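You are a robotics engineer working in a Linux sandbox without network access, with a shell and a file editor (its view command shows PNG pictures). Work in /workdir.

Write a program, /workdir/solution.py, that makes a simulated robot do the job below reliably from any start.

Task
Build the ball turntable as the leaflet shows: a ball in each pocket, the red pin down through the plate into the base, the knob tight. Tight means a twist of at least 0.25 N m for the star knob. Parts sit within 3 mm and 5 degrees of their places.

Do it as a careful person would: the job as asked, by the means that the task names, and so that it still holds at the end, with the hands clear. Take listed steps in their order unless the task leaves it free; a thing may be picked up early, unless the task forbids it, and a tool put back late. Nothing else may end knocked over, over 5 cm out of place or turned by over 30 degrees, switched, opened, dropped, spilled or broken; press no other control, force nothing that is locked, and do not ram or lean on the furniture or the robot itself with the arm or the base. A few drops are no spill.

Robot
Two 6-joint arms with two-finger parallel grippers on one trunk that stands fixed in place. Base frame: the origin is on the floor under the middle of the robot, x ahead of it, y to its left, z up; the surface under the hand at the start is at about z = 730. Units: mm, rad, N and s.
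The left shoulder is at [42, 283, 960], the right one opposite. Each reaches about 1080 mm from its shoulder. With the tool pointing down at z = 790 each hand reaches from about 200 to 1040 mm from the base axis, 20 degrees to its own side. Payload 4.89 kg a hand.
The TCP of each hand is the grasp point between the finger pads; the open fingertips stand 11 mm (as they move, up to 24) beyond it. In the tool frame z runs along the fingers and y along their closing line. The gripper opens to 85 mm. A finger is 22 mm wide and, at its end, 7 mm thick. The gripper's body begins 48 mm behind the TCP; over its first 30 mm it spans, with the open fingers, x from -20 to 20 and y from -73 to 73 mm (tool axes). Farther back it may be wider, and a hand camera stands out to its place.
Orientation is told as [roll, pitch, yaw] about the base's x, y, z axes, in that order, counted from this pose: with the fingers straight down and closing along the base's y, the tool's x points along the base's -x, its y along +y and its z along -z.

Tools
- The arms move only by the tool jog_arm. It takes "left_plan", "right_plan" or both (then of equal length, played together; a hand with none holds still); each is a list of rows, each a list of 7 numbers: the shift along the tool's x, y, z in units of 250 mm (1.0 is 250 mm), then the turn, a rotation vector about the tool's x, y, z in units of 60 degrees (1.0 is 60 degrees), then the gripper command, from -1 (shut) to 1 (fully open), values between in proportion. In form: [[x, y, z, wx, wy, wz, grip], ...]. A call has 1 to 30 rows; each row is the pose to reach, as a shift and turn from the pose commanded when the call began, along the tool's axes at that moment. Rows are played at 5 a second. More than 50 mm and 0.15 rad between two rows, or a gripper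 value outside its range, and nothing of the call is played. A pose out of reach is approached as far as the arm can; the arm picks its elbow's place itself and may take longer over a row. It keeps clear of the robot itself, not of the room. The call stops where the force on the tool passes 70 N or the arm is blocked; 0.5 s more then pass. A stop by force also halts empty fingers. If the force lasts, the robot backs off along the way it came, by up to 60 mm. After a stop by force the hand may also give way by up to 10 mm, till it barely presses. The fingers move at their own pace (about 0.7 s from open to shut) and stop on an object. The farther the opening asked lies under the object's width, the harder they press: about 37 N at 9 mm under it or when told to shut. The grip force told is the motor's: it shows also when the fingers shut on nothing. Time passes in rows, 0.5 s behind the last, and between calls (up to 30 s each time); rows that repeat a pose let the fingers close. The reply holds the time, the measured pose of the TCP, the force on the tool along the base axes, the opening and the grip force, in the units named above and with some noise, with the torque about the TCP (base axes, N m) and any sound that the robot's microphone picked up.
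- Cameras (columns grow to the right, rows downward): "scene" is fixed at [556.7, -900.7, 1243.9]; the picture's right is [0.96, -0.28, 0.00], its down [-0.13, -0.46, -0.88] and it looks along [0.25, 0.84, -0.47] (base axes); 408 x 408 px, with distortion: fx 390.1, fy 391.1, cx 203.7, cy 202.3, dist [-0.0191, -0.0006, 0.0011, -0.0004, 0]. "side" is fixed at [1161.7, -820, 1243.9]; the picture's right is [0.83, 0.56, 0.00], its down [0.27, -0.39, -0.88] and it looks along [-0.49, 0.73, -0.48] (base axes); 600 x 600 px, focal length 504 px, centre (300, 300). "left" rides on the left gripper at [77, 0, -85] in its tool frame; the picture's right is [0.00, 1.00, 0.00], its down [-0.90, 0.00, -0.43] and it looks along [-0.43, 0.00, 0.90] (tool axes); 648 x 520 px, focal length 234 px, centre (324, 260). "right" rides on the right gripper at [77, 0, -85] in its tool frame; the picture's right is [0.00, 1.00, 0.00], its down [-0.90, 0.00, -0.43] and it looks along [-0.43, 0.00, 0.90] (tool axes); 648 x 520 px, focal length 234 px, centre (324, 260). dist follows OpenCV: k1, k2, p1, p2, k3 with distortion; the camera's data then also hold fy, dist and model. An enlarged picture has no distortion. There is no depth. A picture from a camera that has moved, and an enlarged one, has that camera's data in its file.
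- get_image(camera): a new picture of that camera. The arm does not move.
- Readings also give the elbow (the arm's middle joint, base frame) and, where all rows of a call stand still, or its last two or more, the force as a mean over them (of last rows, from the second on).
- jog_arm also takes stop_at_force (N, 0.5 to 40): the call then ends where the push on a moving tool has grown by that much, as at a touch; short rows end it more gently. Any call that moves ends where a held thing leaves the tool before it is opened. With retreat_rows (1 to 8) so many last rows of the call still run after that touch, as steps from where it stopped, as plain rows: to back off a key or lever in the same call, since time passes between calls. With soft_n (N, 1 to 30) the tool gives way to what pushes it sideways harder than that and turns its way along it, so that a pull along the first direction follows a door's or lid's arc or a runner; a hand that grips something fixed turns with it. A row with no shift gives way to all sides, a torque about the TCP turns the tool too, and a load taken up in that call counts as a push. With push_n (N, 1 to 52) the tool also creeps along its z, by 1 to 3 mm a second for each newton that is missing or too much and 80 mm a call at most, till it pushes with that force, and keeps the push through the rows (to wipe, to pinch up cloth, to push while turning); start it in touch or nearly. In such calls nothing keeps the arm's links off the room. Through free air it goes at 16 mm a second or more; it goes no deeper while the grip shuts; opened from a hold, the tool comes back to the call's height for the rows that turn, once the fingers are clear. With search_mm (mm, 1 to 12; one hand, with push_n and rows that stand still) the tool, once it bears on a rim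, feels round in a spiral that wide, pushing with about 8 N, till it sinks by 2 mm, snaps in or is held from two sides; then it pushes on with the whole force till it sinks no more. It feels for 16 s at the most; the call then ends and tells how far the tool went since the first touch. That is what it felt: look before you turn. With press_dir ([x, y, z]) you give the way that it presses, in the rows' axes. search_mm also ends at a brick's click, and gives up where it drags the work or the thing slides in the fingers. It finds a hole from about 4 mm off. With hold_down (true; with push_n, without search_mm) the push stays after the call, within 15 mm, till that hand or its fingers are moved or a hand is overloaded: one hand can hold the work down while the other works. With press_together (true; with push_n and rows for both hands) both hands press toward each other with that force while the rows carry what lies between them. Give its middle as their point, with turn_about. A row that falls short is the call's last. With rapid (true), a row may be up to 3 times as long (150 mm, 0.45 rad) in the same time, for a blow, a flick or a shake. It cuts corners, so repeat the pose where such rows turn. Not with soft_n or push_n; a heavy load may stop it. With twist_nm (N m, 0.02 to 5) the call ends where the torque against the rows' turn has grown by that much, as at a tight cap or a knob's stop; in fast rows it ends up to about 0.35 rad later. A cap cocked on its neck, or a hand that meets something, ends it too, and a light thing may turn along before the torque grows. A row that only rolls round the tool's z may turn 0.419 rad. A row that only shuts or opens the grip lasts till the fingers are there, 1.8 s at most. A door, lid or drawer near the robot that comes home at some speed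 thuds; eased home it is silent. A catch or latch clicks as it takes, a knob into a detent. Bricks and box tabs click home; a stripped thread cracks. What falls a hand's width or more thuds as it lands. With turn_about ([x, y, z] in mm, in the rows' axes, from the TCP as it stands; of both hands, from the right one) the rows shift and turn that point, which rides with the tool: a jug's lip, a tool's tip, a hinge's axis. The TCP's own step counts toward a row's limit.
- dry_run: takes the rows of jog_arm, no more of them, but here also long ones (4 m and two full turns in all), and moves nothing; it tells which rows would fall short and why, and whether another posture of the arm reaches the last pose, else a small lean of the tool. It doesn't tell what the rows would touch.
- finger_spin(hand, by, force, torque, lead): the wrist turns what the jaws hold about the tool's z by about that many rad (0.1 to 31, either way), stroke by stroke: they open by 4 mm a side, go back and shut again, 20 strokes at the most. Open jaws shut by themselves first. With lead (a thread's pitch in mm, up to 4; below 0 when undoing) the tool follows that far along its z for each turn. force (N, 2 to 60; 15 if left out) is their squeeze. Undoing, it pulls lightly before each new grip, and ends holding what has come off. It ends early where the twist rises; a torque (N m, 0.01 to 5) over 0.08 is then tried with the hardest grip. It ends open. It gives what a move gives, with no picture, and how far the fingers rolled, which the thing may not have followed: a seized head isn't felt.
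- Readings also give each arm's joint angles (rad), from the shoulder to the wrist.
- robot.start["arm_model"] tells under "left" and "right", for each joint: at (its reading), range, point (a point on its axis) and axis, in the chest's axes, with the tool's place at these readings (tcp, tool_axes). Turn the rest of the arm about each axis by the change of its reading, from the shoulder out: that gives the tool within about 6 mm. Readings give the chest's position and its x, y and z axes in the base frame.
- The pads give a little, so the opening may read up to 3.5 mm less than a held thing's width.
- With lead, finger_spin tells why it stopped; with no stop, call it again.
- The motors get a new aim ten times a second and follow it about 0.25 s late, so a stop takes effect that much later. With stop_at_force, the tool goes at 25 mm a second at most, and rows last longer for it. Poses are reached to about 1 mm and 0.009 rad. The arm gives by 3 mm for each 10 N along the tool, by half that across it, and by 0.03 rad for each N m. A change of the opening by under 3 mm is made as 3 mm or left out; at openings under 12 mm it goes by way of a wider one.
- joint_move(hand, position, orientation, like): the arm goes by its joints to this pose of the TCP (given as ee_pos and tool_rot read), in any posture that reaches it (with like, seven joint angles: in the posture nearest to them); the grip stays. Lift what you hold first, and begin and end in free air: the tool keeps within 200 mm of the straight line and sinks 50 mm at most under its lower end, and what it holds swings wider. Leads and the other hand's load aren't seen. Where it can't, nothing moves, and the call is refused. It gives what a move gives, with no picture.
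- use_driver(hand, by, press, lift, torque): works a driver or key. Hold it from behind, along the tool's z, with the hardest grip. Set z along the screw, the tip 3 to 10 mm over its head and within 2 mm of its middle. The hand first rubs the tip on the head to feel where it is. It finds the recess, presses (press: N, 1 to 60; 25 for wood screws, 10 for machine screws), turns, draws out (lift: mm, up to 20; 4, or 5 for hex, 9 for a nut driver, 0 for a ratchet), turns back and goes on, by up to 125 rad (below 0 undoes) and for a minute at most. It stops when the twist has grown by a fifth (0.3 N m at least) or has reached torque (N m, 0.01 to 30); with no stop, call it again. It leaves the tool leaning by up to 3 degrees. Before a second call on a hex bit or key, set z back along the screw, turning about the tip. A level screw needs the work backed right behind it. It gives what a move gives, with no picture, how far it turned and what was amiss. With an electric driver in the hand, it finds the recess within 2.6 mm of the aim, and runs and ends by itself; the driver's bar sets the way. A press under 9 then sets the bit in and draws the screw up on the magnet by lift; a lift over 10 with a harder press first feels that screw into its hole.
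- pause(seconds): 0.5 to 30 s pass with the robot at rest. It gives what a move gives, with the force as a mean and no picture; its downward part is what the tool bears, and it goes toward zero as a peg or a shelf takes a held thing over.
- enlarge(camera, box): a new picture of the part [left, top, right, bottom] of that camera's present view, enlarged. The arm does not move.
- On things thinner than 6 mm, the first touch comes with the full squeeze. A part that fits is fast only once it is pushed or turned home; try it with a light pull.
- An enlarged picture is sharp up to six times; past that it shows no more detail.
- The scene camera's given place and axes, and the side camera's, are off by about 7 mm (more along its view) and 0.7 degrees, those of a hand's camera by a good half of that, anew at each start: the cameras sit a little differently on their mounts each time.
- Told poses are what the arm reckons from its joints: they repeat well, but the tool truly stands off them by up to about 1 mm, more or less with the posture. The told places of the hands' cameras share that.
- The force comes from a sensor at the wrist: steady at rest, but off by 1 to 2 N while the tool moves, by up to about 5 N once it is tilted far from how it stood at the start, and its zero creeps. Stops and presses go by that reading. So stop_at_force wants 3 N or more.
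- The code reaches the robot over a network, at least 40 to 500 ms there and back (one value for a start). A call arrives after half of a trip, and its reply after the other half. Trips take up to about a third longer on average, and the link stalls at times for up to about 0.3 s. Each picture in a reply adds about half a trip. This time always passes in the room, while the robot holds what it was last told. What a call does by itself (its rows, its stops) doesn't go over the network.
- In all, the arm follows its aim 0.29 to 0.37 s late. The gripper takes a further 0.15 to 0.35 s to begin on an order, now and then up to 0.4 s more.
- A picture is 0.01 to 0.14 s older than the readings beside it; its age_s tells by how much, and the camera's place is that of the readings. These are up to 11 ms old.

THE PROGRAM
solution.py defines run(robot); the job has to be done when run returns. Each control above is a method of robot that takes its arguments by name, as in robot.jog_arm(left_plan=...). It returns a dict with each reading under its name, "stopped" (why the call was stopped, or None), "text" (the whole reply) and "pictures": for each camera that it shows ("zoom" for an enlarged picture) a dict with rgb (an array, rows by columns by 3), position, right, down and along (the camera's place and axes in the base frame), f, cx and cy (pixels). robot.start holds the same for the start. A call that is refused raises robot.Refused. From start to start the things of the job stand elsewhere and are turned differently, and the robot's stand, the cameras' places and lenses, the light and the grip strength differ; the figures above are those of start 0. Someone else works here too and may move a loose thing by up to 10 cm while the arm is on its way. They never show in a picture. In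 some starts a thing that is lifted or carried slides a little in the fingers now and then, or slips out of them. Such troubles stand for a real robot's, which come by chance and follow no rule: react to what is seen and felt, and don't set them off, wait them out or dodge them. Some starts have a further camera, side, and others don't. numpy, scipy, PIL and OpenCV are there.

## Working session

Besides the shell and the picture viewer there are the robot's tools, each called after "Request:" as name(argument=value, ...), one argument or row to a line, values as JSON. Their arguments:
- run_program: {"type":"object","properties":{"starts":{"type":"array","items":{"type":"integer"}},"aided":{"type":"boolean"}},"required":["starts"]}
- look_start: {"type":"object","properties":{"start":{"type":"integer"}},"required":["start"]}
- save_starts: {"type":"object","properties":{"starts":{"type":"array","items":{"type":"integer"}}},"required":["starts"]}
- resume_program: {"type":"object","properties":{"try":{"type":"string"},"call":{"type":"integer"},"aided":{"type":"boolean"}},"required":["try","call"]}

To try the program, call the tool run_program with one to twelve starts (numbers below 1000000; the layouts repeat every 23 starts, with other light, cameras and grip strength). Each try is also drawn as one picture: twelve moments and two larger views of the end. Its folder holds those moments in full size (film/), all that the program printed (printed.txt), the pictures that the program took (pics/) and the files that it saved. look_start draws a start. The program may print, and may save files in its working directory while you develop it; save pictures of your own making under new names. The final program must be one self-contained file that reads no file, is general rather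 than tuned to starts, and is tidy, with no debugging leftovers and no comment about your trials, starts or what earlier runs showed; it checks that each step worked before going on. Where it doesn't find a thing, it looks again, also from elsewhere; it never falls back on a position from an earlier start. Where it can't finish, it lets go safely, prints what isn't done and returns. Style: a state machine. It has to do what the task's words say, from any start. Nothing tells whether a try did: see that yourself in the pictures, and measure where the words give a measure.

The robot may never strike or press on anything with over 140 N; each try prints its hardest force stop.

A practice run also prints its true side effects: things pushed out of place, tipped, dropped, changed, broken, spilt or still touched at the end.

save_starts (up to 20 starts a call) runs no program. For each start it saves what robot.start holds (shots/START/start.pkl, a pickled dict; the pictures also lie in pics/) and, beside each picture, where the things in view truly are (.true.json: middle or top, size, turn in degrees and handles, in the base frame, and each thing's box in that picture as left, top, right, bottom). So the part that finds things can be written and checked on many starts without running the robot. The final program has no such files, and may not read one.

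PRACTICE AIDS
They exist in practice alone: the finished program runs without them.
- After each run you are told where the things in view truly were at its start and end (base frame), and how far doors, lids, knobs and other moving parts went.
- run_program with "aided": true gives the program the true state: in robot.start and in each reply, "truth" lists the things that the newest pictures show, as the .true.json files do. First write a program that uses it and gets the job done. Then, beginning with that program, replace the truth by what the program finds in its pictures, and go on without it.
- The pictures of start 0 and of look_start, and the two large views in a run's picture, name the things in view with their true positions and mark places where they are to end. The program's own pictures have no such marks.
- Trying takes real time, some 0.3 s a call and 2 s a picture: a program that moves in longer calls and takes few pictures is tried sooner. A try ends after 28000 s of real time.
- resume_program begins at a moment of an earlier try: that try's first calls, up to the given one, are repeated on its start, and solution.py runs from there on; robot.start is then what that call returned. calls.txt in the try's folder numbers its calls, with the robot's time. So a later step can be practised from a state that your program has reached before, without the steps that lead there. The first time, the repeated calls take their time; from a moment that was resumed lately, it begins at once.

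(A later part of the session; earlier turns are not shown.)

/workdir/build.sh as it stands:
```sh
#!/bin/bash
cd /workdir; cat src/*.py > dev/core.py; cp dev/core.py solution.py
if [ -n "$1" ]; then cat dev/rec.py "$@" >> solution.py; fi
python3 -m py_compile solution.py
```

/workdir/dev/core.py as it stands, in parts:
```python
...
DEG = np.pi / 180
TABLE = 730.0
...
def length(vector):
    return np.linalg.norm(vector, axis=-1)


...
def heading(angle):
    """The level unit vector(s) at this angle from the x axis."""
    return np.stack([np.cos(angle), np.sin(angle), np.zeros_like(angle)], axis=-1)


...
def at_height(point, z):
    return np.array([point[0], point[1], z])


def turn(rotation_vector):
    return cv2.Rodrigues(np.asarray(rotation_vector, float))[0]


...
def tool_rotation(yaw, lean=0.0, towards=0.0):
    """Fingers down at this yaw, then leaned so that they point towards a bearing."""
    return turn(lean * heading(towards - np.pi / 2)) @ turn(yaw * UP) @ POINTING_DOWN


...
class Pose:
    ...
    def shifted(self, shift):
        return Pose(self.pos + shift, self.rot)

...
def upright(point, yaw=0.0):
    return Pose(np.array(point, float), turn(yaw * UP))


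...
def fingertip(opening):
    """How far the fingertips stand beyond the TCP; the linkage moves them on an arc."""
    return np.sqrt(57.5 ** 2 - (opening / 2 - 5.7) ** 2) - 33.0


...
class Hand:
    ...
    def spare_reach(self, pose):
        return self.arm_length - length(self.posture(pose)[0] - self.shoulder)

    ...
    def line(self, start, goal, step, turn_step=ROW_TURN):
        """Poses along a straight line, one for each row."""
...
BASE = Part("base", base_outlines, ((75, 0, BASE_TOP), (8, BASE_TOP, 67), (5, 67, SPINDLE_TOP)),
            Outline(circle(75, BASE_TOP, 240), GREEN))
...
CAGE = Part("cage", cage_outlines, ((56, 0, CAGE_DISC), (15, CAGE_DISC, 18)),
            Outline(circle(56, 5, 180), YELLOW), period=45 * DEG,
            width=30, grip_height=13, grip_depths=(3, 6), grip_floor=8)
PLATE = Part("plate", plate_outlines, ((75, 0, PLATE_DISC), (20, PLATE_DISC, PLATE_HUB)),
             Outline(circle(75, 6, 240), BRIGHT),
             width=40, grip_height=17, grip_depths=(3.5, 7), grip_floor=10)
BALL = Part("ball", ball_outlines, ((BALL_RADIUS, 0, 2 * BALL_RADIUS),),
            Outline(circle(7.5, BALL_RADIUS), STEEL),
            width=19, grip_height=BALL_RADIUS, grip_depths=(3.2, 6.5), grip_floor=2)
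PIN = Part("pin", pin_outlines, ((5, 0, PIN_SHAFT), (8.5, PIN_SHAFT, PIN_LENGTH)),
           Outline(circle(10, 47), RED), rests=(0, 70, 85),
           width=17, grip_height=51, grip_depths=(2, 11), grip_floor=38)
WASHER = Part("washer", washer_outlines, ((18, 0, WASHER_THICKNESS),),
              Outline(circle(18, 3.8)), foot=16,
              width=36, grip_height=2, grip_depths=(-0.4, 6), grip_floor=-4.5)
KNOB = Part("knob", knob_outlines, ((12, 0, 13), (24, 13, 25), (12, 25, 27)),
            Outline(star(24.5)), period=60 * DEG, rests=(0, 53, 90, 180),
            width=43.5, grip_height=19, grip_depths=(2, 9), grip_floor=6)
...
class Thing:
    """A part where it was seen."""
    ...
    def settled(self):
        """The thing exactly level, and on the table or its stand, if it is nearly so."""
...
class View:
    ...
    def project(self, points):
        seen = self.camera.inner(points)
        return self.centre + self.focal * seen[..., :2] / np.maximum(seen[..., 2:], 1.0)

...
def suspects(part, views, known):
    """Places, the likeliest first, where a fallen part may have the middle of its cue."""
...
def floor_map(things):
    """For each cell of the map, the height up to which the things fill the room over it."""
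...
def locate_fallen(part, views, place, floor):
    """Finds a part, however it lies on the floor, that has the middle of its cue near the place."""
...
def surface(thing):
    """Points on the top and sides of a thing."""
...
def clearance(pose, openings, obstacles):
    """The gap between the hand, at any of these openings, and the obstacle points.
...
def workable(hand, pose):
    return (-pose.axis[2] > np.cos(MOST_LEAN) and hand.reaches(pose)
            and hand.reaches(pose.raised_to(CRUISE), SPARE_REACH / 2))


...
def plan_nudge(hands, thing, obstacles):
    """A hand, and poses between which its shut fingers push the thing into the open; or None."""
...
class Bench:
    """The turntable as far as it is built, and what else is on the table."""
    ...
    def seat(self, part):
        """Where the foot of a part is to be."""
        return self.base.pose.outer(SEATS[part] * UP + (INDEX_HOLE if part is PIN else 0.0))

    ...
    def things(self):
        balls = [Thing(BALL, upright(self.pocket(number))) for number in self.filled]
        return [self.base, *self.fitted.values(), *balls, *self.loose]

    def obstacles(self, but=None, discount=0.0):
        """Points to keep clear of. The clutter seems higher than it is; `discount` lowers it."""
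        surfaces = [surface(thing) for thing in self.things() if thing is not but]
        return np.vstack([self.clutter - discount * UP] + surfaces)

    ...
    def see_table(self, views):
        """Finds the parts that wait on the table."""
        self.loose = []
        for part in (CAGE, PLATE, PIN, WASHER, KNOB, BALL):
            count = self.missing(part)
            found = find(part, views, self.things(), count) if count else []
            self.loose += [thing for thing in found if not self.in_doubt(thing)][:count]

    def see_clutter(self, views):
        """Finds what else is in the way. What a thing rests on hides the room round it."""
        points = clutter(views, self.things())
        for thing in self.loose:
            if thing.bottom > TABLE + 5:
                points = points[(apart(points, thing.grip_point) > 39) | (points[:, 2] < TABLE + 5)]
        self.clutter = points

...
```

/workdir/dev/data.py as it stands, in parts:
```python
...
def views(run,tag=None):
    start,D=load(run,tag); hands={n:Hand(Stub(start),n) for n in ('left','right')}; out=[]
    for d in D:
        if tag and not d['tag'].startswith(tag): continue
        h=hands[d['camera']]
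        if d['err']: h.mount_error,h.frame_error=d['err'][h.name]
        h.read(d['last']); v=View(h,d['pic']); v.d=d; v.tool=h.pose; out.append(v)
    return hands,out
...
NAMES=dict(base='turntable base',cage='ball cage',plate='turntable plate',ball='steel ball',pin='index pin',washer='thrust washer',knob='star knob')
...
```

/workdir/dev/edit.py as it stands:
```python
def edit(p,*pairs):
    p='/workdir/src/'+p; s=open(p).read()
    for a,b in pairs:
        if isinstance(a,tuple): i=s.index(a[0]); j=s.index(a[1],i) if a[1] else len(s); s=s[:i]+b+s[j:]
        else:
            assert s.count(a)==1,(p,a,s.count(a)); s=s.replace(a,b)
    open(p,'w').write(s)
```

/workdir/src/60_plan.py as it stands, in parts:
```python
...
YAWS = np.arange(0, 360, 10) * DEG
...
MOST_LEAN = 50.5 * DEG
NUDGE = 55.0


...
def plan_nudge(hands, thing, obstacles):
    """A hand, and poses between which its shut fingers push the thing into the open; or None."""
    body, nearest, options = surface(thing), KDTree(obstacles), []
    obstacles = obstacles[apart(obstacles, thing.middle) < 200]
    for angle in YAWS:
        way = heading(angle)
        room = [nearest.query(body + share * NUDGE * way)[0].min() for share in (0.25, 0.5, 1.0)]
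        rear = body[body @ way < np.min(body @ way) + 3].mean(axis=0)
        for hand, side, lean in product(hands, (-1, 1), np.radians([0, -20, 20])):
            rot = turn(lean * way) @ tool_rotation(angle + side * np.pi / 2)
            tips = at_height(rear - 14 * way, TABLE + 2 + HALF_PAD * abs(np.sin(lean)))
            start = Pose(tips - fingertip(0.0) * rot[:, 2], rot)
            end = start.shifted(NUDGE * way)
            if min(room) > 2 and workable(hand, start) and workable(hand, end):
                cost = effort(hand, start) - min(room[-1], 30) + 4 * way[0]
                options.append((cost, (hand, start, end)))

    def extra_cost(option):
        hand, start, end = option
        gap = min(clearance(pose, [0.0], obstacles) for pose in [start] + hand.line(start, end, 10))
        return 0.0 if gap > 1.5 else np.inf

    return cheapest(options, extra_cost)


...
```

```bash
cd /workdir && sed -n 260,600p src/70_job.py
```

```text
            if plan:
                hand, start, end = plan
                self.use(hand).opening = 0.0
                hand.travel(start.shifted(-100 * start.axis))
                if hand.move(start, step=5.0, stop_at_force=4.0):
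                    raise Setback(f"the fingers met something beside the {part.name}")
                hand.move(end, step=3.0, stop_at_force=6.0)
                hand.move(hand.aim.shifted(-100 * end.axis - 0.1 * (end.pos - start.pos)), step=20.0)
                return self.look_again(thing.cue_point + 0.85 * (end.pos - start.pos))
        bench.doubted += bench.waiting(part)
        raise Setback(f"no way to take the {part.name}")

    def look_again(self, place):
        """After moving a part to about this place."""
        self.hunches = [place]
        self.setbacks += 1
        return self.survey

    def pick_up(self, thing, hand, pose, errand):
        """Looks closely, grips the thing and lifts it."""
        bench, part = self.bench, thing.part
        self.use(hand).opening = open_for(part)
        bench.doubted.append(thing)
        above = max(12.0, part.height - part.grip_floor + 8)
        for height, radius in ((CRUISE, 12.0), (pose.pos[2] + above, 4.0)):
            hand.travel(pose.raised_to(height), min(CRUISE, height))
            view = hand.look_at(thing.middle, part.radius + 2 * radius)
            seen = locate(part, [view], thing.pose, radius)
            if seen.support < 0.35:
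                raise Setback(f"the {part.name} is not where it was")
            if not thing.fallen:
                moved = seen.pose if part.period else Pose(seen.pose.pos, thing.pose.rot)
                pose, thing.pose = moved @ thing.pose.inverse() @ pose, moved
        if hand.move(pose.raised_to(height), pose, step=5.0, stop_at_force=5.0):
            pose = hand.pose.shifted(0.5 * UP)
            if (thing.grip_point - pose.pos) @ pose.axis > fingertip(part.width) - part.grip_depths[0]:
                raise Setback(f"the fingers met something over the {part.name}")
            hand.move(pose)
        hand.set_opening(0.0)
        load = Load(hand, part, hand.pose.inverse() @ thing.pose, errand)
        load.held.pos[1] -= load.held.outer(part.grip_height * UP)[1]
        load.check()
        self.load = load
        bench.doubted.remove(thing)
        bench.loose.remove(thing)
        hand.move(pose.shifted(8 * UP), step=8.0)

    def hover(self, foot, preference=lambda pose: 0.0, stand_off=0.0):
        """Carries the load to above `foot`, turned so that it can be let go there."""
        load = self.load
        load.check()
        plan = plan_release(load.hand, load.part, load.held, [foot], self.bench.obstacles(),
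                            preference)
        if plan is None or not can_stand(load.held):
            raise Setback(f"no way to put the {load.part.name} down")
        self.carry(plan[1], stand_off)

    def carry(self, release, stand_off=0.0):
        """Carries the load to above the pose in which to let it go.

        A load that will hide the turntable first stands off to the side, for a look at it.
        """
        bench, load, hand = self.bench, self.load, self.load.hand
        height = max(load.carry_height(pose) for pose in (hand.aim, release))
        above = release.raised_to(height)
        if stand_off:
            side = stand_off * unit(at_height(above.rot[:, 1], 0.0))
            aside = max(above.shifted(side), above.shifted(-side), key=lambda pose: (
                min(hand.spare_reach(pose), 10) - 0.01 * apart(pose.pos, hand.aim.pos)))
            hand.travel(aside, height, 30.0)
            bench.see_turntable([load.look_past(bench.on_spindle(BASE_TOP), 85.0)])
        hand.travel(hand.within_reach(above), height, 30.0)

    def lower(self, entry, bottom):
        """Lowers the load in through `entry` until its foot is at `bottom`."""
        load, hand = self.load, self.load.hand
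        first, last = load.standing_at(entry), load.standing_at(bottom)
        hand.move(first.shifted(4 * UP), step=8.0, stop_at_force=8.0)
        load.check()
        hand.move(last.shifted(-1.0 * UP), step=3.0, stop_at_force=8.0)
        load.check()
        if hand.pose.pos[2] > last.pos[2] + 2.5:
            hand.feel_in()
            load.check()
        short = hand.pose.pos[2] - last.pos[2]
        if short > 2.5:
            raise Setback(f"the {load.part.name} stops {short:.0f} mm short of its place")

    def let_go(self):
        hand, part = self.load.hand, self.load.part
        self.load = None
        hand.set_opening(let_go_of(part))
        hand.rise(max(CRUISE, hand.aim.pos[2] + 35))

    def set_down(self):
        """Puts the load on a bare place where it can be taken anew; upright, if that can be."""
        bench, load, hand = self.bench, self.load, self.load.hand
        if load.part is not BALL:
            load.see()
        spot = bench.free_spot(load.part)
        plan = plan_release(hand, load.part, load.held, [spot], bench.obstacles())
        as_held = hand.pose.shifted(spot - at_height(load.thing.middle, load.thing.bottom))
        pose = plan[1] if plan else as_held
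        self.carry(pose)
        if not hand.move(pose.shifted(18 * UP), step=20.0, stop_at_force=8.0):
            hand.move(pose.shifted(-6 * UP), step=2.5, stop_at_force=5.0)
        place = load.thing.cue_point
        self.let_go()
        return self.look_again(place)

    def seated(self, part):
        """Looks from two sides whether the part is on its seat; after a setback, from others."""
        middle = self.bench.seat(part) + part.height / 2 * UP
        offset, lean = 0.7 * np.sin(2.0 * self.setbacks), 20 * DEG * (self.setbacks % 2)
        views = [self.busy.inspect(middle, part.radius + 15, 200.0, offset + roll, lean)
                 for roll in (-0.5, 0.5)]
        return self.bench.see_seated(part, views)

    def leave_seated(self):
        """Lets go of the load on its seat, and checks that it stays there."""
        part = self.load.part
        self.let_go()
        if not self.seated(part):
            raise Setback(f"the {part.name} is not on its seat")
        return self.worked()

    # -- the steps of the leaflet

    def fit_disc(self):
        """The cage or the plate goes over the spindle."""
        bench, part = self.bench, self.load.part
        self.hover(bench.seat(part), stand_off=part.radius + 62)
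        self.load.see()
        self.lower(bench.on_spindle(SPINDLE_TOP), bench.seat(part))
        return self.leave_seated()

    def fit_ball(self):
        bench, load, hand = self.bench, self.load, self.load.hand
        empty = sorted(set(range(len(POCKETS))) - bench.filled)
        plan = plan_release(hand, BALL, load.held, [bench.pocket(n) for n in empty], bench.obstacles())
        if plan is None:
            raise Setback("no way to put the ball down")
        number, pose = empty[plan[0]], plan[1]
        planned = bench.pocket(number)
        hand.travel(hand.within_reach(pose.raised_to(CRUISE)), step=30.0)
        load.check()
        bench.see_cage([load.look_past(bench.seat(BALL), 70.0)])
        pose = pose.shifted(bench.pocket(number) - planned)
        hand.move(pose.shifted(45 * UP), step=20.0)
        hand.move(pose, step=5.0, stop_at_force=4.0)
        load.check()
        if hand.pose.pos[2] > pose.pos[2] + 9:
            raise Setback("the ball stops short of its pocket")
        self.let_go()
        if number not in bench.see_pockets([hand.look_at(bench.seat(BALL), 70.0)]):
            bench.see_pockets(self.pocket_views(hand))
        if number not in bench.filled:
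            raise Setback("the ball is not in its pocket")
        return self.worked()

    def count_balls(self):
        """A last look at the pockets and at the base's hole, before the plate covers them."""
        bench, views = self.bench, self.pocket_views(self.main_hand())
        bench.see_turntable(views)
        bench.see_hole(views, bench.base)
        if len(bench.see_pockets(views) & bench.filled) < len(POCKETS):
            raise Setback("not every pocket shows a ball")
        return self.worked(self.count_balls)

    def line_up_holes(self):
        """Turns the plate by its hub until its hole is over that of the base."""
        bench, hand = self.bench, self.use(self.main_hand())
        plate = bench.fitted[PLATE]
        for _ in range(4):
            bench.see_hole(self.turntable_views(hand), plate)
            angle = wrap(bench.base.pose.yaw - plate.pose.yaw)
            if abs(angle) < 1.0 * DEG:
                return self.worked(self.line_up_holes)
            point = plate.pose.pos + (PLATE.grip_floor + 1 + fingertip(PLATE.width)) * UP
            start, end = (Pose(point, tool_rotation(hand.outward(point) + k * angle / 2)) for k in (-1, 1))
            self.grip_in_place(hand, PLATE, start)
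            hand.play(hand.line(start, end, 5.0, 0.08) + [end] * 3)
            hand.set_opening(let_go_of(PLATE))
            hand.rise()
        raise Setback("the holes don't line up")

    def grip_in_place(self, hand, part, pose):
        hand.opening = open_for(part) + 16
        hand.travel(pose.raised_to(CRUISE + 10), CRUISE + 10)
        if hand.move(pose, step=5.0, stop_at_force=5.0):
            raise Setback(f"the fingers met something over the {part.name}")
        hand.set_opening(0.0)
        Load(hand, part, pose).check()

    def fit_pin(self):
        """The pin goes into the plate's hole, takes the plate along to the base's, and goes down."""
        bench, load, plate = self.bench, self.load, self.bench.fitted[PLATE]
        self.hover(bench.seat(PIN))
        load.see()
        views = [load.look_past(bench.rims(), 8.0)]
        bench.see_turntable(views)
        bench.see_side_mark(views)
        bench.see_hole(views, plate)
        if abs(wrap(plate.pose.yaw - bench.base.pose.yaw)) > 10 * DEG:
            self.done.discard(self.line_up_holes)
            return self.set_down
        hole = plate.pose.outer(INDEX_HOLE + PLATE_DISC * UP)
        self.lower(hole, hole - 12 * UP)
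        self.lower(bench.seat(PIN) + 10 * UP, bench.seat(PIN))
        return self.leave_seated()

    def fit_washer(self):
        """The fingers reach below the washer, so it slides the last few mm down the spindle."""
        bench, load = self.bench, self.load
        self.hover(bench.seat(WASHER))
        load.see()
        bench.see_turntable([load.look_past(bench.seat(PLATE), 85.0)])
        overhang = -lowest(load.standing_at(np.zeros(3)), WASHER.width)
        self.lower(bench.on_spindle(SPINDLE_TOP), bench.seat(WASHER) + max(0.0, overhang + 1.5) * UP)
        return self.leave_seated()

    def start_knob(self):
        """Sets the knob on the thread and turns it on until it holds against a pull."""
        bench, load, hand = self.bench, self.load, self.load.hand
        self.hover(bench.on_spindle(SPINDLE_TOP), lambda pose: 3 * (hand.posture(pose)[1] - 2.4) ** 2)
        load.see()
        bench.see_turntable([load.look_past(bench.seat(PLATE), 85.0)])
        pose = load.standing_at(bench.on_spindle(SPINDLE_TOP))
        hand.move(pose.shifted(3 * UP), step=8.0, stop_at_force=8.0)
        weight = hand.weigh()
        hand.move(pose.shifted(-9 * UP), step=1.5, stop_at_force=4.0)
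        load.check()
        for _ in range(2):
            hand.play([hand.aim @ upright(np.zeros(3), angle) for angle in np.arange(0.15, 2.5, 0.15)],
                      push_n=4.0)
        down = hand.pose
        hand.play([down.shifted(3 * UP)] * 3)
        if hand.pose.pos[2] > down.pos[2] + 1.5 and hand.weigh() < weight + 2.5:
            raise Setback("the knob doesn't take the thread")
        bench.fitted[KNOB], self.load = load.thing, None
        hand.play([down] * 3)
        return self.worked()

    def tighten(self):
        bench, hand = self.bench, self.use(self.main_hand())
        if hand.grip_force < 5:
            point = bench.seat(KNOB) + (10 + fingertip(KNOB.width)) * UP
            self.grip_in_place(hand, KNOB, Pose(point, tool_rotation(hand.outward(point))))
        for _ in range(5):
            reply = self.robot.finger_spin(hand=hand.name, by=31.0, force=15.0,
                                           torque=TIGHTENING_TORQUE, lead=THREAD_PITCH)
            hand.follow(reply, lost_track=True)
            hand.opening = hand.width
            if reply["stopped"]:
                break
        hand.rise(CRUISE + 10)
        if "torque asked" not in (reply["stopped"] or ""):
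            raise Setback(f"the knob doesn't come tight: {reply['stopped']}")
        if not self.seated(KNOB):
            raise Setback("the knob is not down on the washer")
        return self.worked(self.tighten)

    def straighten_pin(self):
        """The knob may have dragged the plate along and tilted the pin; the fingers right it."""
        bench, hand = self.bench, self.use(self.main_hand())
        for _ in range(4):
            views = self.turntable_views(hand)
            place = Thing(PIN, Pose(bench.seat(PIN), bench.base.pose.rot))
            pin = locate(PIN, views, place.pose, 8.0, ANY_WAY)
            if pin.support > 0.35 and length(pin.grip_point - place.grip_point) < 1.7:
                return self.worked(self.straighten_pin)
            point = place.pose.pos + (PIN.grip_floor + 1 + fingertip(PIN.width)) * UP
            yaw = hand.outward(point) + wrap(place.pose.yaw - hand.outward(point), np.pi)
            self.grip_in_place(hand, PIN, Pose(point, tool_rotation(yaw)))
            hand.set_opening(let_go_of(PIN))
            hand.rise(CRUISE + 10)
        raise Setback("the pin doesn't stay upright")

    # -- ends and setbacks

    def recover(self):
        """Goes on with what a hand still holds; else gets the hands clear and looks afresh."""
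        reply = self.robot.pause(seconds=1.0)
        for hand in self.hands:
            hand.follow(reply, lost_track=False)
        load, part = self.load, self.part_due()
        if load and load.gripped:
            load.tries += 1
            load.lift()
            return load.errand if load.tries < 3 else self.set_down
        self.clear_hands()
        if self.bench.base and part not in (None, BALL) and self.seated(part):
            return self.worked()
        return self.survey

    def clear_hands(self):
        self.load = None
        for hand in self.hands:
            if hand.opening < hand.width - 2:
                hand.set_opening(min(hand.width + 8, FULL_OPENING))
            hand.rise(CRUISE + 10)

    def finish(self):
        for hand in self.hands:
            hand.park()
        print("The turntable is built.")

    def give_up(self):
        names = [f"fit the {step.name}" if isinstance(step, Part) else step.__name__.replace("_", " ")
                 for step in self.to_do()]
        print("Not done: " + ", ".join(names))
        try:
            if self.load and self.load.gripped:
                self.load.lift()
                self.set_down()
            self.clear_hands()
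            for hand in self.hands:
                hand.park()
        except (Setback, self.robot.Refused) as trouble:
            print(f"The hands stay where they are: {trouble}")


def run(robot):
    Job(robot).run()
```

```bash
cd /workdir && cat src/40_vision.py src/50_table.py
```

```text
# ---------------------------------------------------------------------------- seeing

ON_TABLE = np.array([5.0, 5.0, 0.0, 0.0, 0.0, 0.3])     # leeway of a fit: shifts, then turns
ANY_HEIGHT = np.array([20.0, 20.0, 20.0, 0.0, 0.0, 0.0])
ANY_WAY = np.array([5.0, 5.0, 5.0, 0.1, 0.1, 0.3])


def sample(image, pixels, outside=np.nan):
    """The image at these pixel positions, which may have any shape."""
    flat = np.clip(pixels, -9, 9999).astype(np.float32).reshape(-1, 2)
    rows = np.resize(flat, (-(-len(flat) // 1024), 1024, 2))
    values = cv2.remap(image, rows, None, cv2.INTER_LINEAR, borderValue=(outside,) * 3)
    return values.reshape(rows.size // 2, -1)[:len(flat)].reshape(pixels.shape[:-1] + image.shape[2:])


class View:
    """A picture from a hand camera, and where it was taken from."""

    def __init__(self, hand, picture):
        self.hand = hand
        self.told = Pose(np.array(picture["position"]),
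                         np.array([picture["right"], picture["down"], picture["along"]]).T)
        self.focal = picture["f"]
        self.centre = np.array([picture["cx"], picture["cy"]]) - 0.5
        self.rgb = cv2.GaussianBlur(picture["rgb"].astype(np.float32), (0, 0), 1.0)
        self.correct(hand.mount_error, hand.frame_error)
        self.clear = np.ones(self.rgb.shape[:2], np.float32)
        for corners in box_corners(*gripper_boxes(hand.width))[:-2]:
            self.paint(self.clear, hand.pose.outer(corners))

    def correct(self, mount_error, frame_error):
        self.camera = self.told.shifted(-frame_error) @ Pose(mount_error[:3], turn(mount_error[3:] / 1000))

    def paint(self, mask, corners):
        """Zeroes the mask where it shows the convex body with these corners."""
        if self.camera.inner(corners)[:, 2].min() > 0:
            pixels = np.clip(self.project(corners), -9999, 9999).astype(np.int32)
            cv2.fillConvexPoly(mask, cv2.convexHull(pixels), 0.0)

    def hide(self, thing):
        """Leaves out of account what the thing covers."""
        for radius, bottom, top in thing.part.profile:
            rims = np.vstack([circle(radius + 1, bottom - 0.5), circle(radius + 1, top + 0.5)])
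            self.paint(self.clear, thing.pose.outer(rims))

    def project(self, points):
        seen = self.camera.inner(points)
        return self.centre + self.focal * seen[..., :2] / np.maximum(seen[..., 2:], 1.0)

    def scale(self, point):
        """Pixels for each mm at that point."""
        return self.focal / max(self.camera.inner(point)[2], 1.0)

    def shows(self, points):
        return sample(self.clear, self.project(points), 0.0) > 0.99

    def colours(self, points):
        """Logarithms of red, green and blue where these points appear; nan where they don't."""
        colours = np.log(sample(self.rgb, self.project(points)) + 10)
        return np.where(self.shows(points)[..., None], colours, np.nan)

    def trace(self, outlines, pose):
        """The outlines of a part at a pose: points, inward normals in the picture, contrasts."""
        pieces = []
        for line in outlines(pose.inner(self.camera.pos)):
            pixels = self.project(pose.outer(line.points))
            tangents = np.roll(pixels, -1, axis=0) - np.roll(pixels, 1, axis=0)
            normals = unit(tangents[:, ::-1] * [1, -1])
            normals *= np.sign(np.sum(normals * (pixels.mean(axis=0) - pixels)))
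            contrasts = np.tile(np.zeros(3) if line.contrast is None else line.contrast, (len(pixels), 1))
            keep = np.broadcast_to(line.shown, len(pixels))
            pieces.append((line.points[keep], normals[keep], contrasts[keep]))
        return [np.concatenate(column) for column in zip(*pieces)]

    def edges(self, outlines, pose, reach):
        """Looks for the edge within `reach` mm of each visible point of the outlines."""
        points, normals, contrasts = self.trace(outlines, pose)
        visible = self.shows(pose.outer(points))
        points, normals, contrasts = points[visible], normals[visible], contrasts[visible]
        if not len(points):
            return Edges(self, points, normals, normals, np.zeros(0, bool))
        pixels = self.project(pose.outer(points))
        span = int(max(5, reach * self.scale(pose.pos))) + 2
        steps = np.arange(-span, span + 1.0)
        profiles = sample(self.rgb, pixels[:, None] + steps[:, None] * normals[:, None])
        slopes = np.nan_to_num(rise(profiles[:, 2:] - profiles[:, :-2], contrasts[:, None]))
        slopes -= ndimage.uniform_filter1d(np.maximum(slopes, 0), 13, axis=1, mode="nearest")
        best = np.argmax(slopes * (1 - 0.6 * (steps[1:-1] / span) ** 2), axis=1)
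        rows, peak = np.arange(len(points)), np.clip(best, 1, slopes.shape[1] - 2)
        before, at, after = (slopes[rows, peak + k] for k in (-1, 0, 1))
        offset = 0.5 * (before - after) / np.minimum(before - 2 * at + after, -1e-6)
        found = (peak == best) & (np.abs(offset) < 1) & (at > 1.2)
        places = pixels + (steps[peak + 1] + np.clip(offset, -1, 1))[:, None] * normals
        return Edges(self, points, places, normals, found)


def rise(differences, contrasts):
    """How much colour differences go the way of their contrasts (either way, for none)."""
    return np.where(contrasts.any(axis=-1), np.sum(differences * contrasts, axis=-1),
                    length(differences) / np.sqrt(3))


@dataclass
class Edges:
    """Points on a part, and where one picture shows the edges that belong to them."""
    view: View
    points: np.ndarray
    places: np.ndarray
    normals: np.ndarray
    found: np.ndarray

    def misses(self, pose):
        """In pixels."""
        off = self.view.project(pose.outer(self.points)) - self.places
        return np.sum(off * self.normals, axis=1)[self.found]

    def hits(self, pose):
        """How many edges lie on the outlines, give or take the error of this one view."""
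        misses, normals, scale = self.misses(pose), self.normals[self.found], self.view.scale(pose.pos)
        shift = robust_solve(lambda shift: misses + normals @ shift, np.zeros(2),
                             np.full(2, 0.02 * scale), 0.3 * scale)
        shift *= min(1.0, 0.8 * scale / max(length(shift), 1e-6))
        return np.sum(np.abs(misses + normals @ shift) < 0.5 + 0.3 * scale)


def robust_solve(residuals, start, leeway, tolerance):
    """Least squares that ignores outliers and keeps near the start; no leeway, no change."""
    free = np.flatnonzero(leeway)
    values = np.array(start, float)
    for _ in range(5):
        now = residuals(values)
        nudges = np.eye(len(values))[free] * leeway * 1e-3
        slopes = np.stack([(residuals(values + nudge) - now) / 1e-3 for nudge in nudges], axis=1)
        weighted = slopes.T / (1 + (now / tolerance) ** 2) / (1 + tolerance ** 2)
        pull = (values - start)[free] / leeway[free]
        values[free] -= leeway[free] * np.linalg.solve(weighted @ slopes + np.eye(len(free)),
                                                       weighted @ now + pull)
    return values


def fit(outlines, views, guess, leeway=ON_TABLE, reach=3.0, axes=np.eye(3), pivot=0.0):
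    """Moves the outlines onto the edges in the views; returns the pose and its support.

    The leeway counts along and about `axes`; turns are about the point `pivot` mm up the part.
    """
    def moved(values):
        rot = turn(axes @ values[3:]) @ guess.rot
        return Pose(guess.pos + axes @ values[:3] + pivot * (guess.axis - rot[:, 2]), rot)

    values, edges = np.zeros(6), []
    for width in (reach, reach, (reach + 1) / 2, 1.0):
        edges = [view.edges(outlines, moved(values), width) for view in views]
        tolerance = max(0.5, width * np.mean([view.scale(guess.pos) for view in views]) / 6)
        values = robust_solve(lambda v: np.concatenate([e.misses(moved(v)) for e in edges]),
                              values, leeway, tolerance)
    pose = moved(values)
    edges = [view.edges(outlines, pose, 2.0) for view in views]
    return pose, sum(e.hits(pose) for e in edges) / max(20, sum(len(e.points) for e in edges))


def grid(radius, step, heights=(0.0,)):
    ticks = np.arange(-radius, radius + step / 2, step)
    return np.stack(np.meshgrid(ticks, ticks, heights), axis=-1).reshape(-1, 3)


def best_guesses(outlines, views, poses, shifts, step):
    """The poses, the best first, each at the shift where its outlines part the most colours."""
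    guesses = []
    for pose in poses:
        score, count = np.zeros(len(shifts)), 0
        for view in views:
            points, normals, contrasts = view.trace(outlines, pose)
            pixels = view.project(pose.outer(points) + shifts[:, None])
            across = normals * max(1.5, 0.7 * step * view.scale(pose.pos))
            inside, outside = (np.log(sample(view.rgb, pixels + side * across) + 10) for side in (1, -1))
            votes = np.nan_to_num(np.tanh(rise(inside - outside, contrasts) / 0.15))
            score += np.sum(votes * sample(view.clear, pixels, 0.0), axis=1)
            count += len(points)
        guesses.append((score.max() / count, pose.shifted(shifts[score.argmax()])))
    return [pose for _, pose in sorted(guesses, key=lambda guess: -guess[0])]


def spins(part, step):
    """Turns about a part's axis that make its outlines differ."""
    return [turn(angle * UP) for angle in np.arange(0, part.period or step, step) - part.period / 2]


def locate(part, views, guess, radius, leeway=ON_TABLE, outlines=None):
    """Finds a part within `radius` mm of the guess."""
    if part is BALL:
        return locate_ball(views, guess, radius)
    outlines, step = outlines or part.outlines, max(1.5, radius / 8)
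    poses = [Pose(guess.pos, guess.rot @ spin) for spin in spins(part, 5 * DEG)]
    rough = best_guesses(outlines, views, poses, grid(radius, step), step)[0]
    return Thing(part, *fit(outlines, views, rough, leeway, reach=1.3 * step))


def doubled(vectors):
    """Plane vectors with their angles doubled, so that opposite ones agree."""
    x, y = vectors[..., 0], vectors[..., 1]
    return np.stack([x * x - y * y, 2 * x * y], axis=-1)


def fine_slopes(view, point):
    """The picture's slopes without its shading; the faintest true edge has about length 1."""
    image = np.log(view.rgb @ BRIGHT + 10).astype(np.float32)
    fine = max(0.6, 0.15 * view.scale(point))
    image = cv2.GaussianBlur(image, (0, 0), fine) - cv2.GaussianBlur(image, (0, 0), 3 * fine)
    return (np.dstack(np.gradient(image)[::-1]) * fine / 0.004).astype(np.float32)


def edge_directions(view, point):
    slopes = fine_slopes(view, point)
    directions = doubled(slopes) * (view.clear / (length(slopes) ** 2 + 1))[..., None]
    return cv2.GaussianBlur(directions, (0, 0), 0.9 * view.scale(point))


def roundness(view, centres):
    """For each of these centres, how much of a ball's faint outline the view shows round it."""
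    middle = centres.mean(axis=0)
    ring = ball_outlines(view.camera.pos - middle + BALL_RADIUS * UP)[0].points - BALL_RADIUS * UP
    pixels = view.project(middle + ring)
    along = unit(np.roll(pixels, -1, axis=0) - np.roll(pixels, 1, axis=0))
    pixels = view.project(centres[:, None] + ring)
    slope = sample(fine_slopes(view, middle), pixels, 0.0)
    across, along = (np.sum(slope * way, axis=-1) for way in (along[:, ::-1] * [1, -1], along))
    across = ndimage.uniform_filter1d(across, 3, axis=1, mode="wrap")
    votes = (across ** 2 - along ** 2) / (across ** 2 + along ** 2 + 1)
    return np.mean(votes * sample(view.clear, pixels, 0.0), axis=1)


def locate_ball(views, guess, radius, heights=(0.0,)):
    """Finds a ball within `radius` mm of the guess, and at one of these heights over it."""
    centre = guess.pos + BALL_RADIUS * UP
    step = max(0.4, 1.2 / np.mean([view.scale(centre) for view in views]))
    for _ in range(2):
        centres = centre + grid(radius, step, heights)
        scores = np.mean([roundness(view, centres) for view in views], axis=0)
        centre, radius, step, heights = centres[scores.argmax()], step, step / 4, (0.0,)
    return Thing(BALL, upright(centre - BALL_RADIUS * UP), scores.max())


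def red_mark(views, pose, mark):
    """The pose of a disc, turned so that its x axis points at its red mark; or None."""
    angles = np.arange(0, 360, 0.25) * DEG
    places = np.array([radius * heading(angles) + z * UP for radius, z in mark])
    redness = []
    for view in views:
        shown = facing(places[0], pose.inner(view.camera.pos)) | (mark is not SIDE_MARK)
        redness.extend(np.where(shown, view.colours(pose.outer(places)) @ RED, np.nan))
    redness = np.ma.masked_invalid(np.clip(redness, 0.1, 0.7)).mean(axis=0).filled(np.nan)
    redness = np.nan_to_num(redness - np.fmax(np.roll(redness, 16), np.roll(redness, -16)))
    peak = ndimage.uniform_filter1d(redness, 9, mode="wrap").argmax()
    if redness[peak] < 0.15:
        return None
    offsets = wrap(angles - angles[peak])
    weights = np.maximum(redness, 0) * (np.abs(offsets) < 3 * DEG)
    return Pose(pose.pos, pose.rot @ turn((angles[peak] + np.average(offsets, weights=weights)) * UP))


def calibrate(hand, views, guess):
    """The camera's mounting error and the base's pose, from views of the base; or None."""
    leeway = np.array([4.0, 4.0, 8.0, 8.0, 8.0, 8.0, 20.0, 20.0, 20.0])

    def seen_alone(view):
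        pose = best_guesses(base_outlines, [view], [guess], grid(25.0, 2.5), 2.5)[0]
        for reach in (6.0, 2.0):
            pose = fit(base_outlines, [view], pose, ANY_HEIGHT, reach)[0]
        return view.edges(base_outlines, pose, 1.0)

    def base_at(values):
        for view in views:
            view.correct(values[:6], hand.frame_error)
        return guess.shifted(values[6:])

    def misses(values):
        base = base_at(values)
        return np.concatenate([e.misses(base) for e in edges])

    values = np.append(hand.mount_error, np.zeros(3))
    edges = [seen_alone(view) for view in views]
    for tolerance in (30.0, 3.0, 0.5):
        values = robust_solve(misses, values, leeway, tolerance)
    for _ in range(2):
        base = base_at(values)
        edges = [view.edges(base_outlines, base, 1.0) for view in views]
        values = robust_solve(misses, values, leeway, 0.4)
    base = base_at(values)
    if min(e.hits(base) / max(100, len(e.points)) for e in edges) < 0.55:
        return None
    return values[:6], base


# ---------------------------------------------------------------------------- the table

CELL = 2.0
MAP = np.stack(np.meshgrid(np.arange(480, 1160, CELL), np.arange(-640, 640, CELL), [TABLE],
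                           indexing="ij"), axis=-1)[:, :, 0]


def rim_scores(part, views, foot):
    """For each cell of the map, how well the edges round it match the part's rim."""
    rim, signed = part.cue.points, part.cue.contrast is not None
    directions, seen = np.zeros(MAP.shape[:2], complex), np.zeros(MAP.shape[:2])
    for view in views:
        image = view.colours(MAP + (foot + part.cue_height) * UP)
        slopes = np.gradient(image, axis=0) + 1j * np.gradient(image, axis=1)
        slope = slopes @ part.cue.contrast if signed else np.sqrt(slopes ** 2 @ BRIGHT)
        seen += np.isfinite(slope)
        slope = np.nan_to_num(slope)
        slope /= np.abs(slope) + 0.05
        directions += slope if signed else slope ** 2
    directions /= seen + 0.5

    half = int((length(rim[:, :2]).max() + 4) / CELL) + 2
    scores = []
    for yaw in np.arange(0, part.period, 10 * DEG) if part is KNOB else [0.0]:
        points = (rim[:, 0] + 1j * rim[:, 1]) * np.exp(1j * yaw) / CELL
        normals = np.exp(1j * np.angle(1j * (np.roll(points, -1) - np.roll(points, 1))))
        kernel = np.zeros((2 * half + 1,) * 2, complex)
        cells = tuple(np.round(axis).astype(int) + half for axis in (points.real, points.imag))
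        np.add.at(kernel, cells, (normals if signed else normals ** 2) / len(points))
        kernel = ndimage.gaussian_filter(kernel, 0.7)
        scores.append(sum(cv2.filter2D(take(directions), -1, take(kernel)) for take in (np.real, np.imag)))
    return np.max(scores, axis=0)


def gleam(views, foot):
    """How much brighter than its surroundings a colourless spot is, as a steel ball is."""
    centre, gleams = foot + BALL_RADIUS * UP, []
    for view in views:
        square = turn(swing(UP, unit(view.camera.pos - centre))).T
        inside = view.colours(centre + np.vstack([circle(r, count=12) for r in (1.5, 3.5, 5.5)]) @ square)
        around = view.colours(centre + circle(14.0, count=24) @ square)
        if np.isfinite(inside).all() and np.isfinite(around).all():
            tint = abs(np.median(inside[:, 0] - inside[:, 2]))
            gleams.append(np.quantile(inside @ BRIGHT, 0.8) - np.quantile(around[:, 2], 0.7)
                          - max(0.0, 2 * tint - 0.4))
    return np.median(gleams) if gleams else 0.0


def emptiness(view, foot):
    """Over 1 where a pocket shows its far wall, cream and in shade; near 0 where a ball hides it.

    It is nan where the view can't tell.
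    """
    sight = unit(foot - view.camera.pos)
    if not np.cos(55 * DEG) < -sight[2] < np.cos(18 * DEG):
        return np.nan
    far = heading(bearing(sight) + np.radians(np.arange(-24, 25, 6)))
    cues = np.stack([YELLOW, BRIGHT], axis=1)
    wall, floor, middle, cage = (view.colours(foot + points) @ cues for points in (
        BALL_RADIUS * far + 4.5 * UP, circle(1.5, count=9), circle(2.0, BALL_RADIUS, 9),
        circle(13.0, CAGE_DISC, 24)))
    if not np.isfinite(wall + floor + middle).all() or np.isfinite(cage[:, 0]).sum() < 12:
        return np.nan
    steel = min(np.median(floor[:, 0]), np.median(middle[:, 0]))
    wall, cage = np.median(wall, axis=0), np.nanquantile(cage, 0.7, axis=0)
    return (wall[0] - steel) / max(0.1, cage[0] - steel) + (cage[1] - wall[1]) / 2


def find(part, views, known, count):
    """Such parts waiting on the table, away from the things that are known; the surest first."""
    scores = rim_scores(part, views, part.foot)
    for thing in known:
        scores[apart(MAP, thing.pose.pos) < thing.part.radius + 0.5 * part.radius] = 0
    peaks = np.argwhere((scores == ndimage.maximum_filter(scores, 9)) & (scores > 0.08))
    found = []
    for i, j in peaks[np.argsort(-scores[tuple(peaks.T)])][:count + 7]:
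        foot = MAP[i, j] + part.foot * UP
        showing = [view for view in views if view.shows(foot + part.cue_height * UP)]
        if showing:
            found.append(locate(part, showing, upright(foot), 4.5))
            if part is BALL:
                found[-1].support += 0.3 * gleam(showing, foot) - 0.15
    return sorted((thing for thing in found if thing.support > 0.33), key=lambda t: -t.support)


def suspects(part, views, known):
    """Places, the likeliest first, where a fallen part may have the middle of its cue."""
    heights = np.arange(4.0, 66.0, 6.0)
    scores = np.array([rim_scores(part, views, z - part.cue_height) for z in heights])
    for thing in known:
        if thing.part is part:
            scores[:, apart(MAP, thing.pose.pos) < 1.5 * part.radius] = 0
    scores[:, MAP[..., 0] < TABLE_EDGE] = 0
    peaks = np.argwhere((scores == ndimage.maximum_filter(scores, (len(heights) * 2, 15, 15))) & (scores > 0.1))
    return [MAP[i, j] + heights[k] * UP for k, i, j in peaks[np.argsort(-scores[tuple(peaks.T)])]]


def floor_map(things):
    """For each cell of the map, the height up to which the things fill the room over it."""
    floor = np.full(MAP.shape[:2], TABLE, np.float32)
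    for thing in things:
        for radius, _, top in thing.part.profile if thing.pose.axis[2] > 0.99 else ():
            under = apart(MAP, thing.pose.pos) < radius - 3
            floor[under] = np.maximum(floor[under], thing.pose.pos[2] + top)
    return floor


def above(floor, points):
    """Whether all of the points are about on or over the floor."""
    cells = (points - MAP[0, 0])[..., 1::-1] / CELL
    return np.all(points[..., 2] > sample(floor, cells, TABLE) - 4, axis=-1)


def fallen_guesses(part, views, place, floor):
    """For each way that a part may lie, the pose near the place that suits the edges best."""
    fields = [edge_directions(view, place) for view in views]
    leans = [turn(tilt * DEG * heading(angle)) for tilt in part.rests
             for angle in np.arange(0, 360, 12 if tilt % 180 else 360) * DEG]
    guesses = []
    for rot in (lean @ spin for lean in leans for spin in spins(part, 15 * DEG)):
        thing = Thing(part, Pose(place - part.cue_height * rot[:, 2], rot))
        lift = max(-14.0, TABLE - thing.bottom)
        shifts, scores = grid(10.0, 2.0, np.arange(lift, max(lift, 14.0) + 1, 2.0)), 0.0
        for view, directions in zip(views, fields):
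            points, normals, _ = view.trace(part.outlines, thing.pose)
            seen = sample(directions, view.project(thing.pose.outer(points) + shifts[:, None]), 0.0)
            scores += np.einsum("spk,pk->s", seen, doubled(normals)) / len(points)
        scores *= above(floor, thing.rims + shifts[:, None])
        guesses.append((scores.max(), thing.pose.shifted(shifts[scores.argmax()])))
    return [pose for _, pose in sorted(guesses, key=lambda guess: -guess[0])]


def locate_fallen(part, views, place, floor):
    """Finds a part, however it lies on the floor, that has the middle of its cue near the place."""
    found = []
    if part is BALL:
        found.append(locate_ball(views, upright(place - BALL_RADIUS * UP), 6.0, np.arange(-8.0, 9)))
    else:
        for pose in fallen_guesses(part, views, place, floor)[:12]:
            for reach in (4.0, 2.0):
                pose, support = fit(part.outlines, views, pose, ANY_WAY, reach, pose.rot,
                                    part.cue_height)
            found.append(Thing(part, pose, support))
    for thing in found:
        thing.support *= above(floor, thing.rims)
    return max(found, key=lambda thing: thing.support)


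def surface(thing):
    """Points on the top and sides of a thing."""
    if thing.part is BALL:
        rings = [circle(BALL_RADIUS * np.cos(a), BALL_RADIUS * (1 + np.sin(a)), 30)
                 for a in np.linspace(0, np.pi / 2, 8)]
        return thing.pose.pos + np.vstack(rings)
    rings = []
    for radius, bottom, top in thing.part.profile:
        rings += [circle(radius, z, int(2.5 * radius) + 6) for z in np.arange(top, bottom, -4.0)]
        rings += [circle(r, top, int(1.5 * r) + 4) for r in np.arange(radius - 4, 0, -4.0)]
    return thing.pose.outer(np.vstack(rings))


def clutter_map(view, things):
    """For each pixel: 1 on something unknown, -1 on the bare table, 0 where it can't be told."""
    colours = np.log(view.rgb + 10)
    brightness = colours @ BRIGHT
    tints = colours - brightness[..., None]
    grey = (length(tints) < 0.15) & (view.clear > 0)
    if not grey.any():
        return np.zeros_like(view.clear)
    odd = length(tints - np.median(tints[grey], axis=0)) > 0.16
    odd |= brightness > np.median(brightness[grey]) + 0.6
    verdict = np.where(odd, 1, -1).astype(np.float32) * view.clear
    for thing in things:
        for radius, bottom, top in thing.part.profile:
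            rims = np.vstack([circle(radius + 2, bottom - 1, 24), circle(radius + 2, top + 1, 24)])
            view.paint(verdict, thing.pose.outer(rims))
    return verdict


def clutter(views, things):
    """Points in everything on the table that is not a part, carved out with the views."""
    verdicts = [clutter_map(view, things) for view in views]
    points, layers = MAP.reshape(-1, 3), []
    for z in np.arange(2.0, 36.0, 4.0):
        said = np.array([sample(verdict, view.project(points + z * UP), 0.0)
                         for view, verdict in zip(views, verdicts)])
        points = points[(said.max(axis=0) > 0.5) & (said.min(axis=0) > -0.5)]
        if not len(points):
            break
        layers.append(points + z * UP)
    return np.vstack(layers or [np.zeros((0, 3))])
```

```bash
cd /workdir && ./build.sh && cat > dev/t_z7.py <<'EOF'
from data import *
import time
for run,part,B in (('023_start126',WASHER,(850,58)),):
    hands,V=views(run,'look_for'); H=list(hands.values()); name=NAMES[part.name]
    c=np.array({'washer':[897,-25,732],'pin':[871,-260,745],'knob':[873,1,790],'ball':[881,-15,754]}[part.name],float)
    V=[v for v in V if (part is BALL or any(t['name']==name and length(t['centre']-c)<3 for t in v.d['truth'])) and length(v.project(c)-[324,260])<120][:3]
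    S=[v for v in views(run,'survey')[1] if v.d['n']<V[0].d['n']][-8:]
    b=Bench(); b.base=Thing(BASE,upright([*B,730],np.pi)); b.filled=set(range(8))
    for p in (CAGE,PLATE,PIN,WASHER,KNOB):
        if p is part or (part is BALL and p is PLATE): break
        b.fitted[p]=Thing(p,upright(b.seat(p)))
    b.see_table(S); F=floor_map(b.things()); P=suspects(part,S,b.things()); place=min(P,key=lambda p:length(p-c)); t0=time.time()
    th=locate_fallen(part,V,place,F).settled()
    b.loose.append(th); b.see_clutter(S)
    O=b.obstacles(th); body=surface(th); K=KDTree(O)
    for a in np.arange(0,360,10):
        way=heading(a*DEG); room=[K.query(body+s*55*way)[0].min() for s in(.25,.5,1)]
        if min(room)>1.0:
            rear=body[body@way<np.min(body@way)+3].mean(axis=0); G=[]
            for h,side,lean in product(H,(-1,1),np.radians([0,-20,20])):
                rot=turn(lean*way)@tool_rotation(a*DEG+side*np.pi/2); tips=at_height(rear-14*way,TABLE+2+11*abs(np.sin(lean))); s=Pose(tips-fingertip(0.)*rot[:,2],rot); e=s.shifted(55*way)
                g=min(clearance(p,[0.],O) for p in [s]+h.line(s,e,10))
                if g>1.5: G.append((h.name[0],side,int(lean/DEG),round(g,1),int(h.spare_reach(s)),int(h.spare_reach(e)),workable(h,s),workable(h,e)))
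            print(a,np.round(room,1),G)
    print(plan_nudge(H,th,O))
EOF
cd dev && python3 t_z7.py
```

```text
0 [ 2.1  6.3 14. ] []
10 [ 2.2  3.1 22.9] [('r', -1, 20, np.float64(5.9), 52, -2, np.True_, np.False_), ('r', 1, 20, np.float64(5.9), 52, -2, np.True_, np.False_)]
20 [ 2.4  2.4 22.4] [('r', -1, 20, np.float64(8.6), 36, -19, np.True_, np.False_), ('r', 1, 20, np.float64(8.6), 36, -19, np.True_, np.False_)]
30 [ 2.5  2.3 16.7] [('r', -1, 20, np.float64(6.3), 18, -35, np.True_, np.False_), ('r', 1, 20, np.float64(6.3), 18, -35, np.True_, np.False_)]
40 [1.2 1.6 8.1] [('r', -1, 20, np.float64(4.1), 1, -50, np.False_, np.False_), ('r', 1, 20, np.float64(4.1), 1, -50, np.False_, np.False_)]
200 [1.6 2.5 7.8] [('r', -1, -20, np.float64(9.7), -26, 29, np.False_, np.True_), ('r', 1, -20, np.float64(9.7), -26, 29, np.False_, np.True_)]
210 [4.  7.1 2. ] [('r', -1, -20, np.float64(7.9), -42, 11, np.False_, np.False_), ('r', 1, -20, np.float64(7.9), -42, 11, np.False_, np.False_)]
220 [ 6.4 10.5  2. ] [('r', -1, -20, np.float64(4.7), -57, -5, np.False_, np.False_), ('r', 1, -20, np.float64(4.7), -57, -5, np.False_, np.False_)]
230 [8.6 8.8 2. ] []
240 [10.5  8.8  2. ] []
250 [8.8 5.  2. ] []
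260 [6.9 2.2 2. ] []
270 [5.3 2.1 2. ] []
280 [4.4 2.  2. ] []
290 [4. 2. 2.] []
300 [4.1 2.  2. ] []
310 [4.7 2.  2. ] []
320 [6. 2. 2.] []
330 [6.9 2.1 2. ] []
340 [4.9 4.7 2. ] []
350 [3.1 8.5 4.9] []
None
```

```bash
cd /workdir && cat dev/edit.py && python3 - <<'EOF'
import sys; sys.path.insert(0,'dev')
from edit import edit
edit('60_plan.py',
 ('NUDGE = 55.0\n','NUDGES = (55.0, 30.0)\n'),
 ('''    for angle in YAWS:
        way = heading(angle)
        room = [nearest.query(body + share * NUDGE * way)[0].min() for share in (0.25, 0.5, 1.0)]
''','''    for angle, far in product(YAWS, NUDGES):
        way = heading(angle)
        room = [nearest.query(body + share * far * way)[0].min() for share in (0.25, 0.5, 1.0)]
'''),
 ('end = start.shifted(NUDGE * way)','end = start.shifted(far * way)'),
 ('if min(room) > 2 and workable','if min(room) > 1.2 and workable'))
EOF
./build.sh && cd dev && python3 t_z7.py | tail -3; cd ..; grep -n STATE runs/023_start126/log.txt | tail -22
```

```text
def edit(p,*pairs):
    p='/workdir/src/'+p; s=open(p).read()
    for a,b in pairs:
        if isinstance(a,tuple): i=s.index(a[0]); j=s.index(a[1],i) if a[1] else len(s); s=s[:i]+b+s[j:]
        else:
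            assert s.count(a)==1,(p,a,s.count(a)); s=s.replace(a,b)
    open(p,'w').write(s)
       [-0.34,  0.  , -0.94]])), Pose(pos=array([897.  , -34.53, 758.52]), rot=array([[ 0.16, -0.98, -0.06],
       [-0.93, -0.17,  0.34],
       [-0.34,  0.  , -0.94]])))
754:# STATE take 581
764:# STATE recover 587
773:# STATE survey 594
795:# STATE search 614
854:# STATE take 671
863:# STATE recover 676
872:# STATE survey 683
894:# STATE search 703
953:# STATE take 760
962:# STATE recover 765
971:# STATE survey 772
993:# STATE search 792
1053:# STATE take 850
1062:# STATE recover 855
1071:# STATE survey 862
1093:# STATE search 882
1152:# STATE take 939
1161:# STATE recover 944
1170:# STATE survey 951
1192:# STATE search 971
1250:# STATE take 1027
1259:# STATE give_up 1032
```

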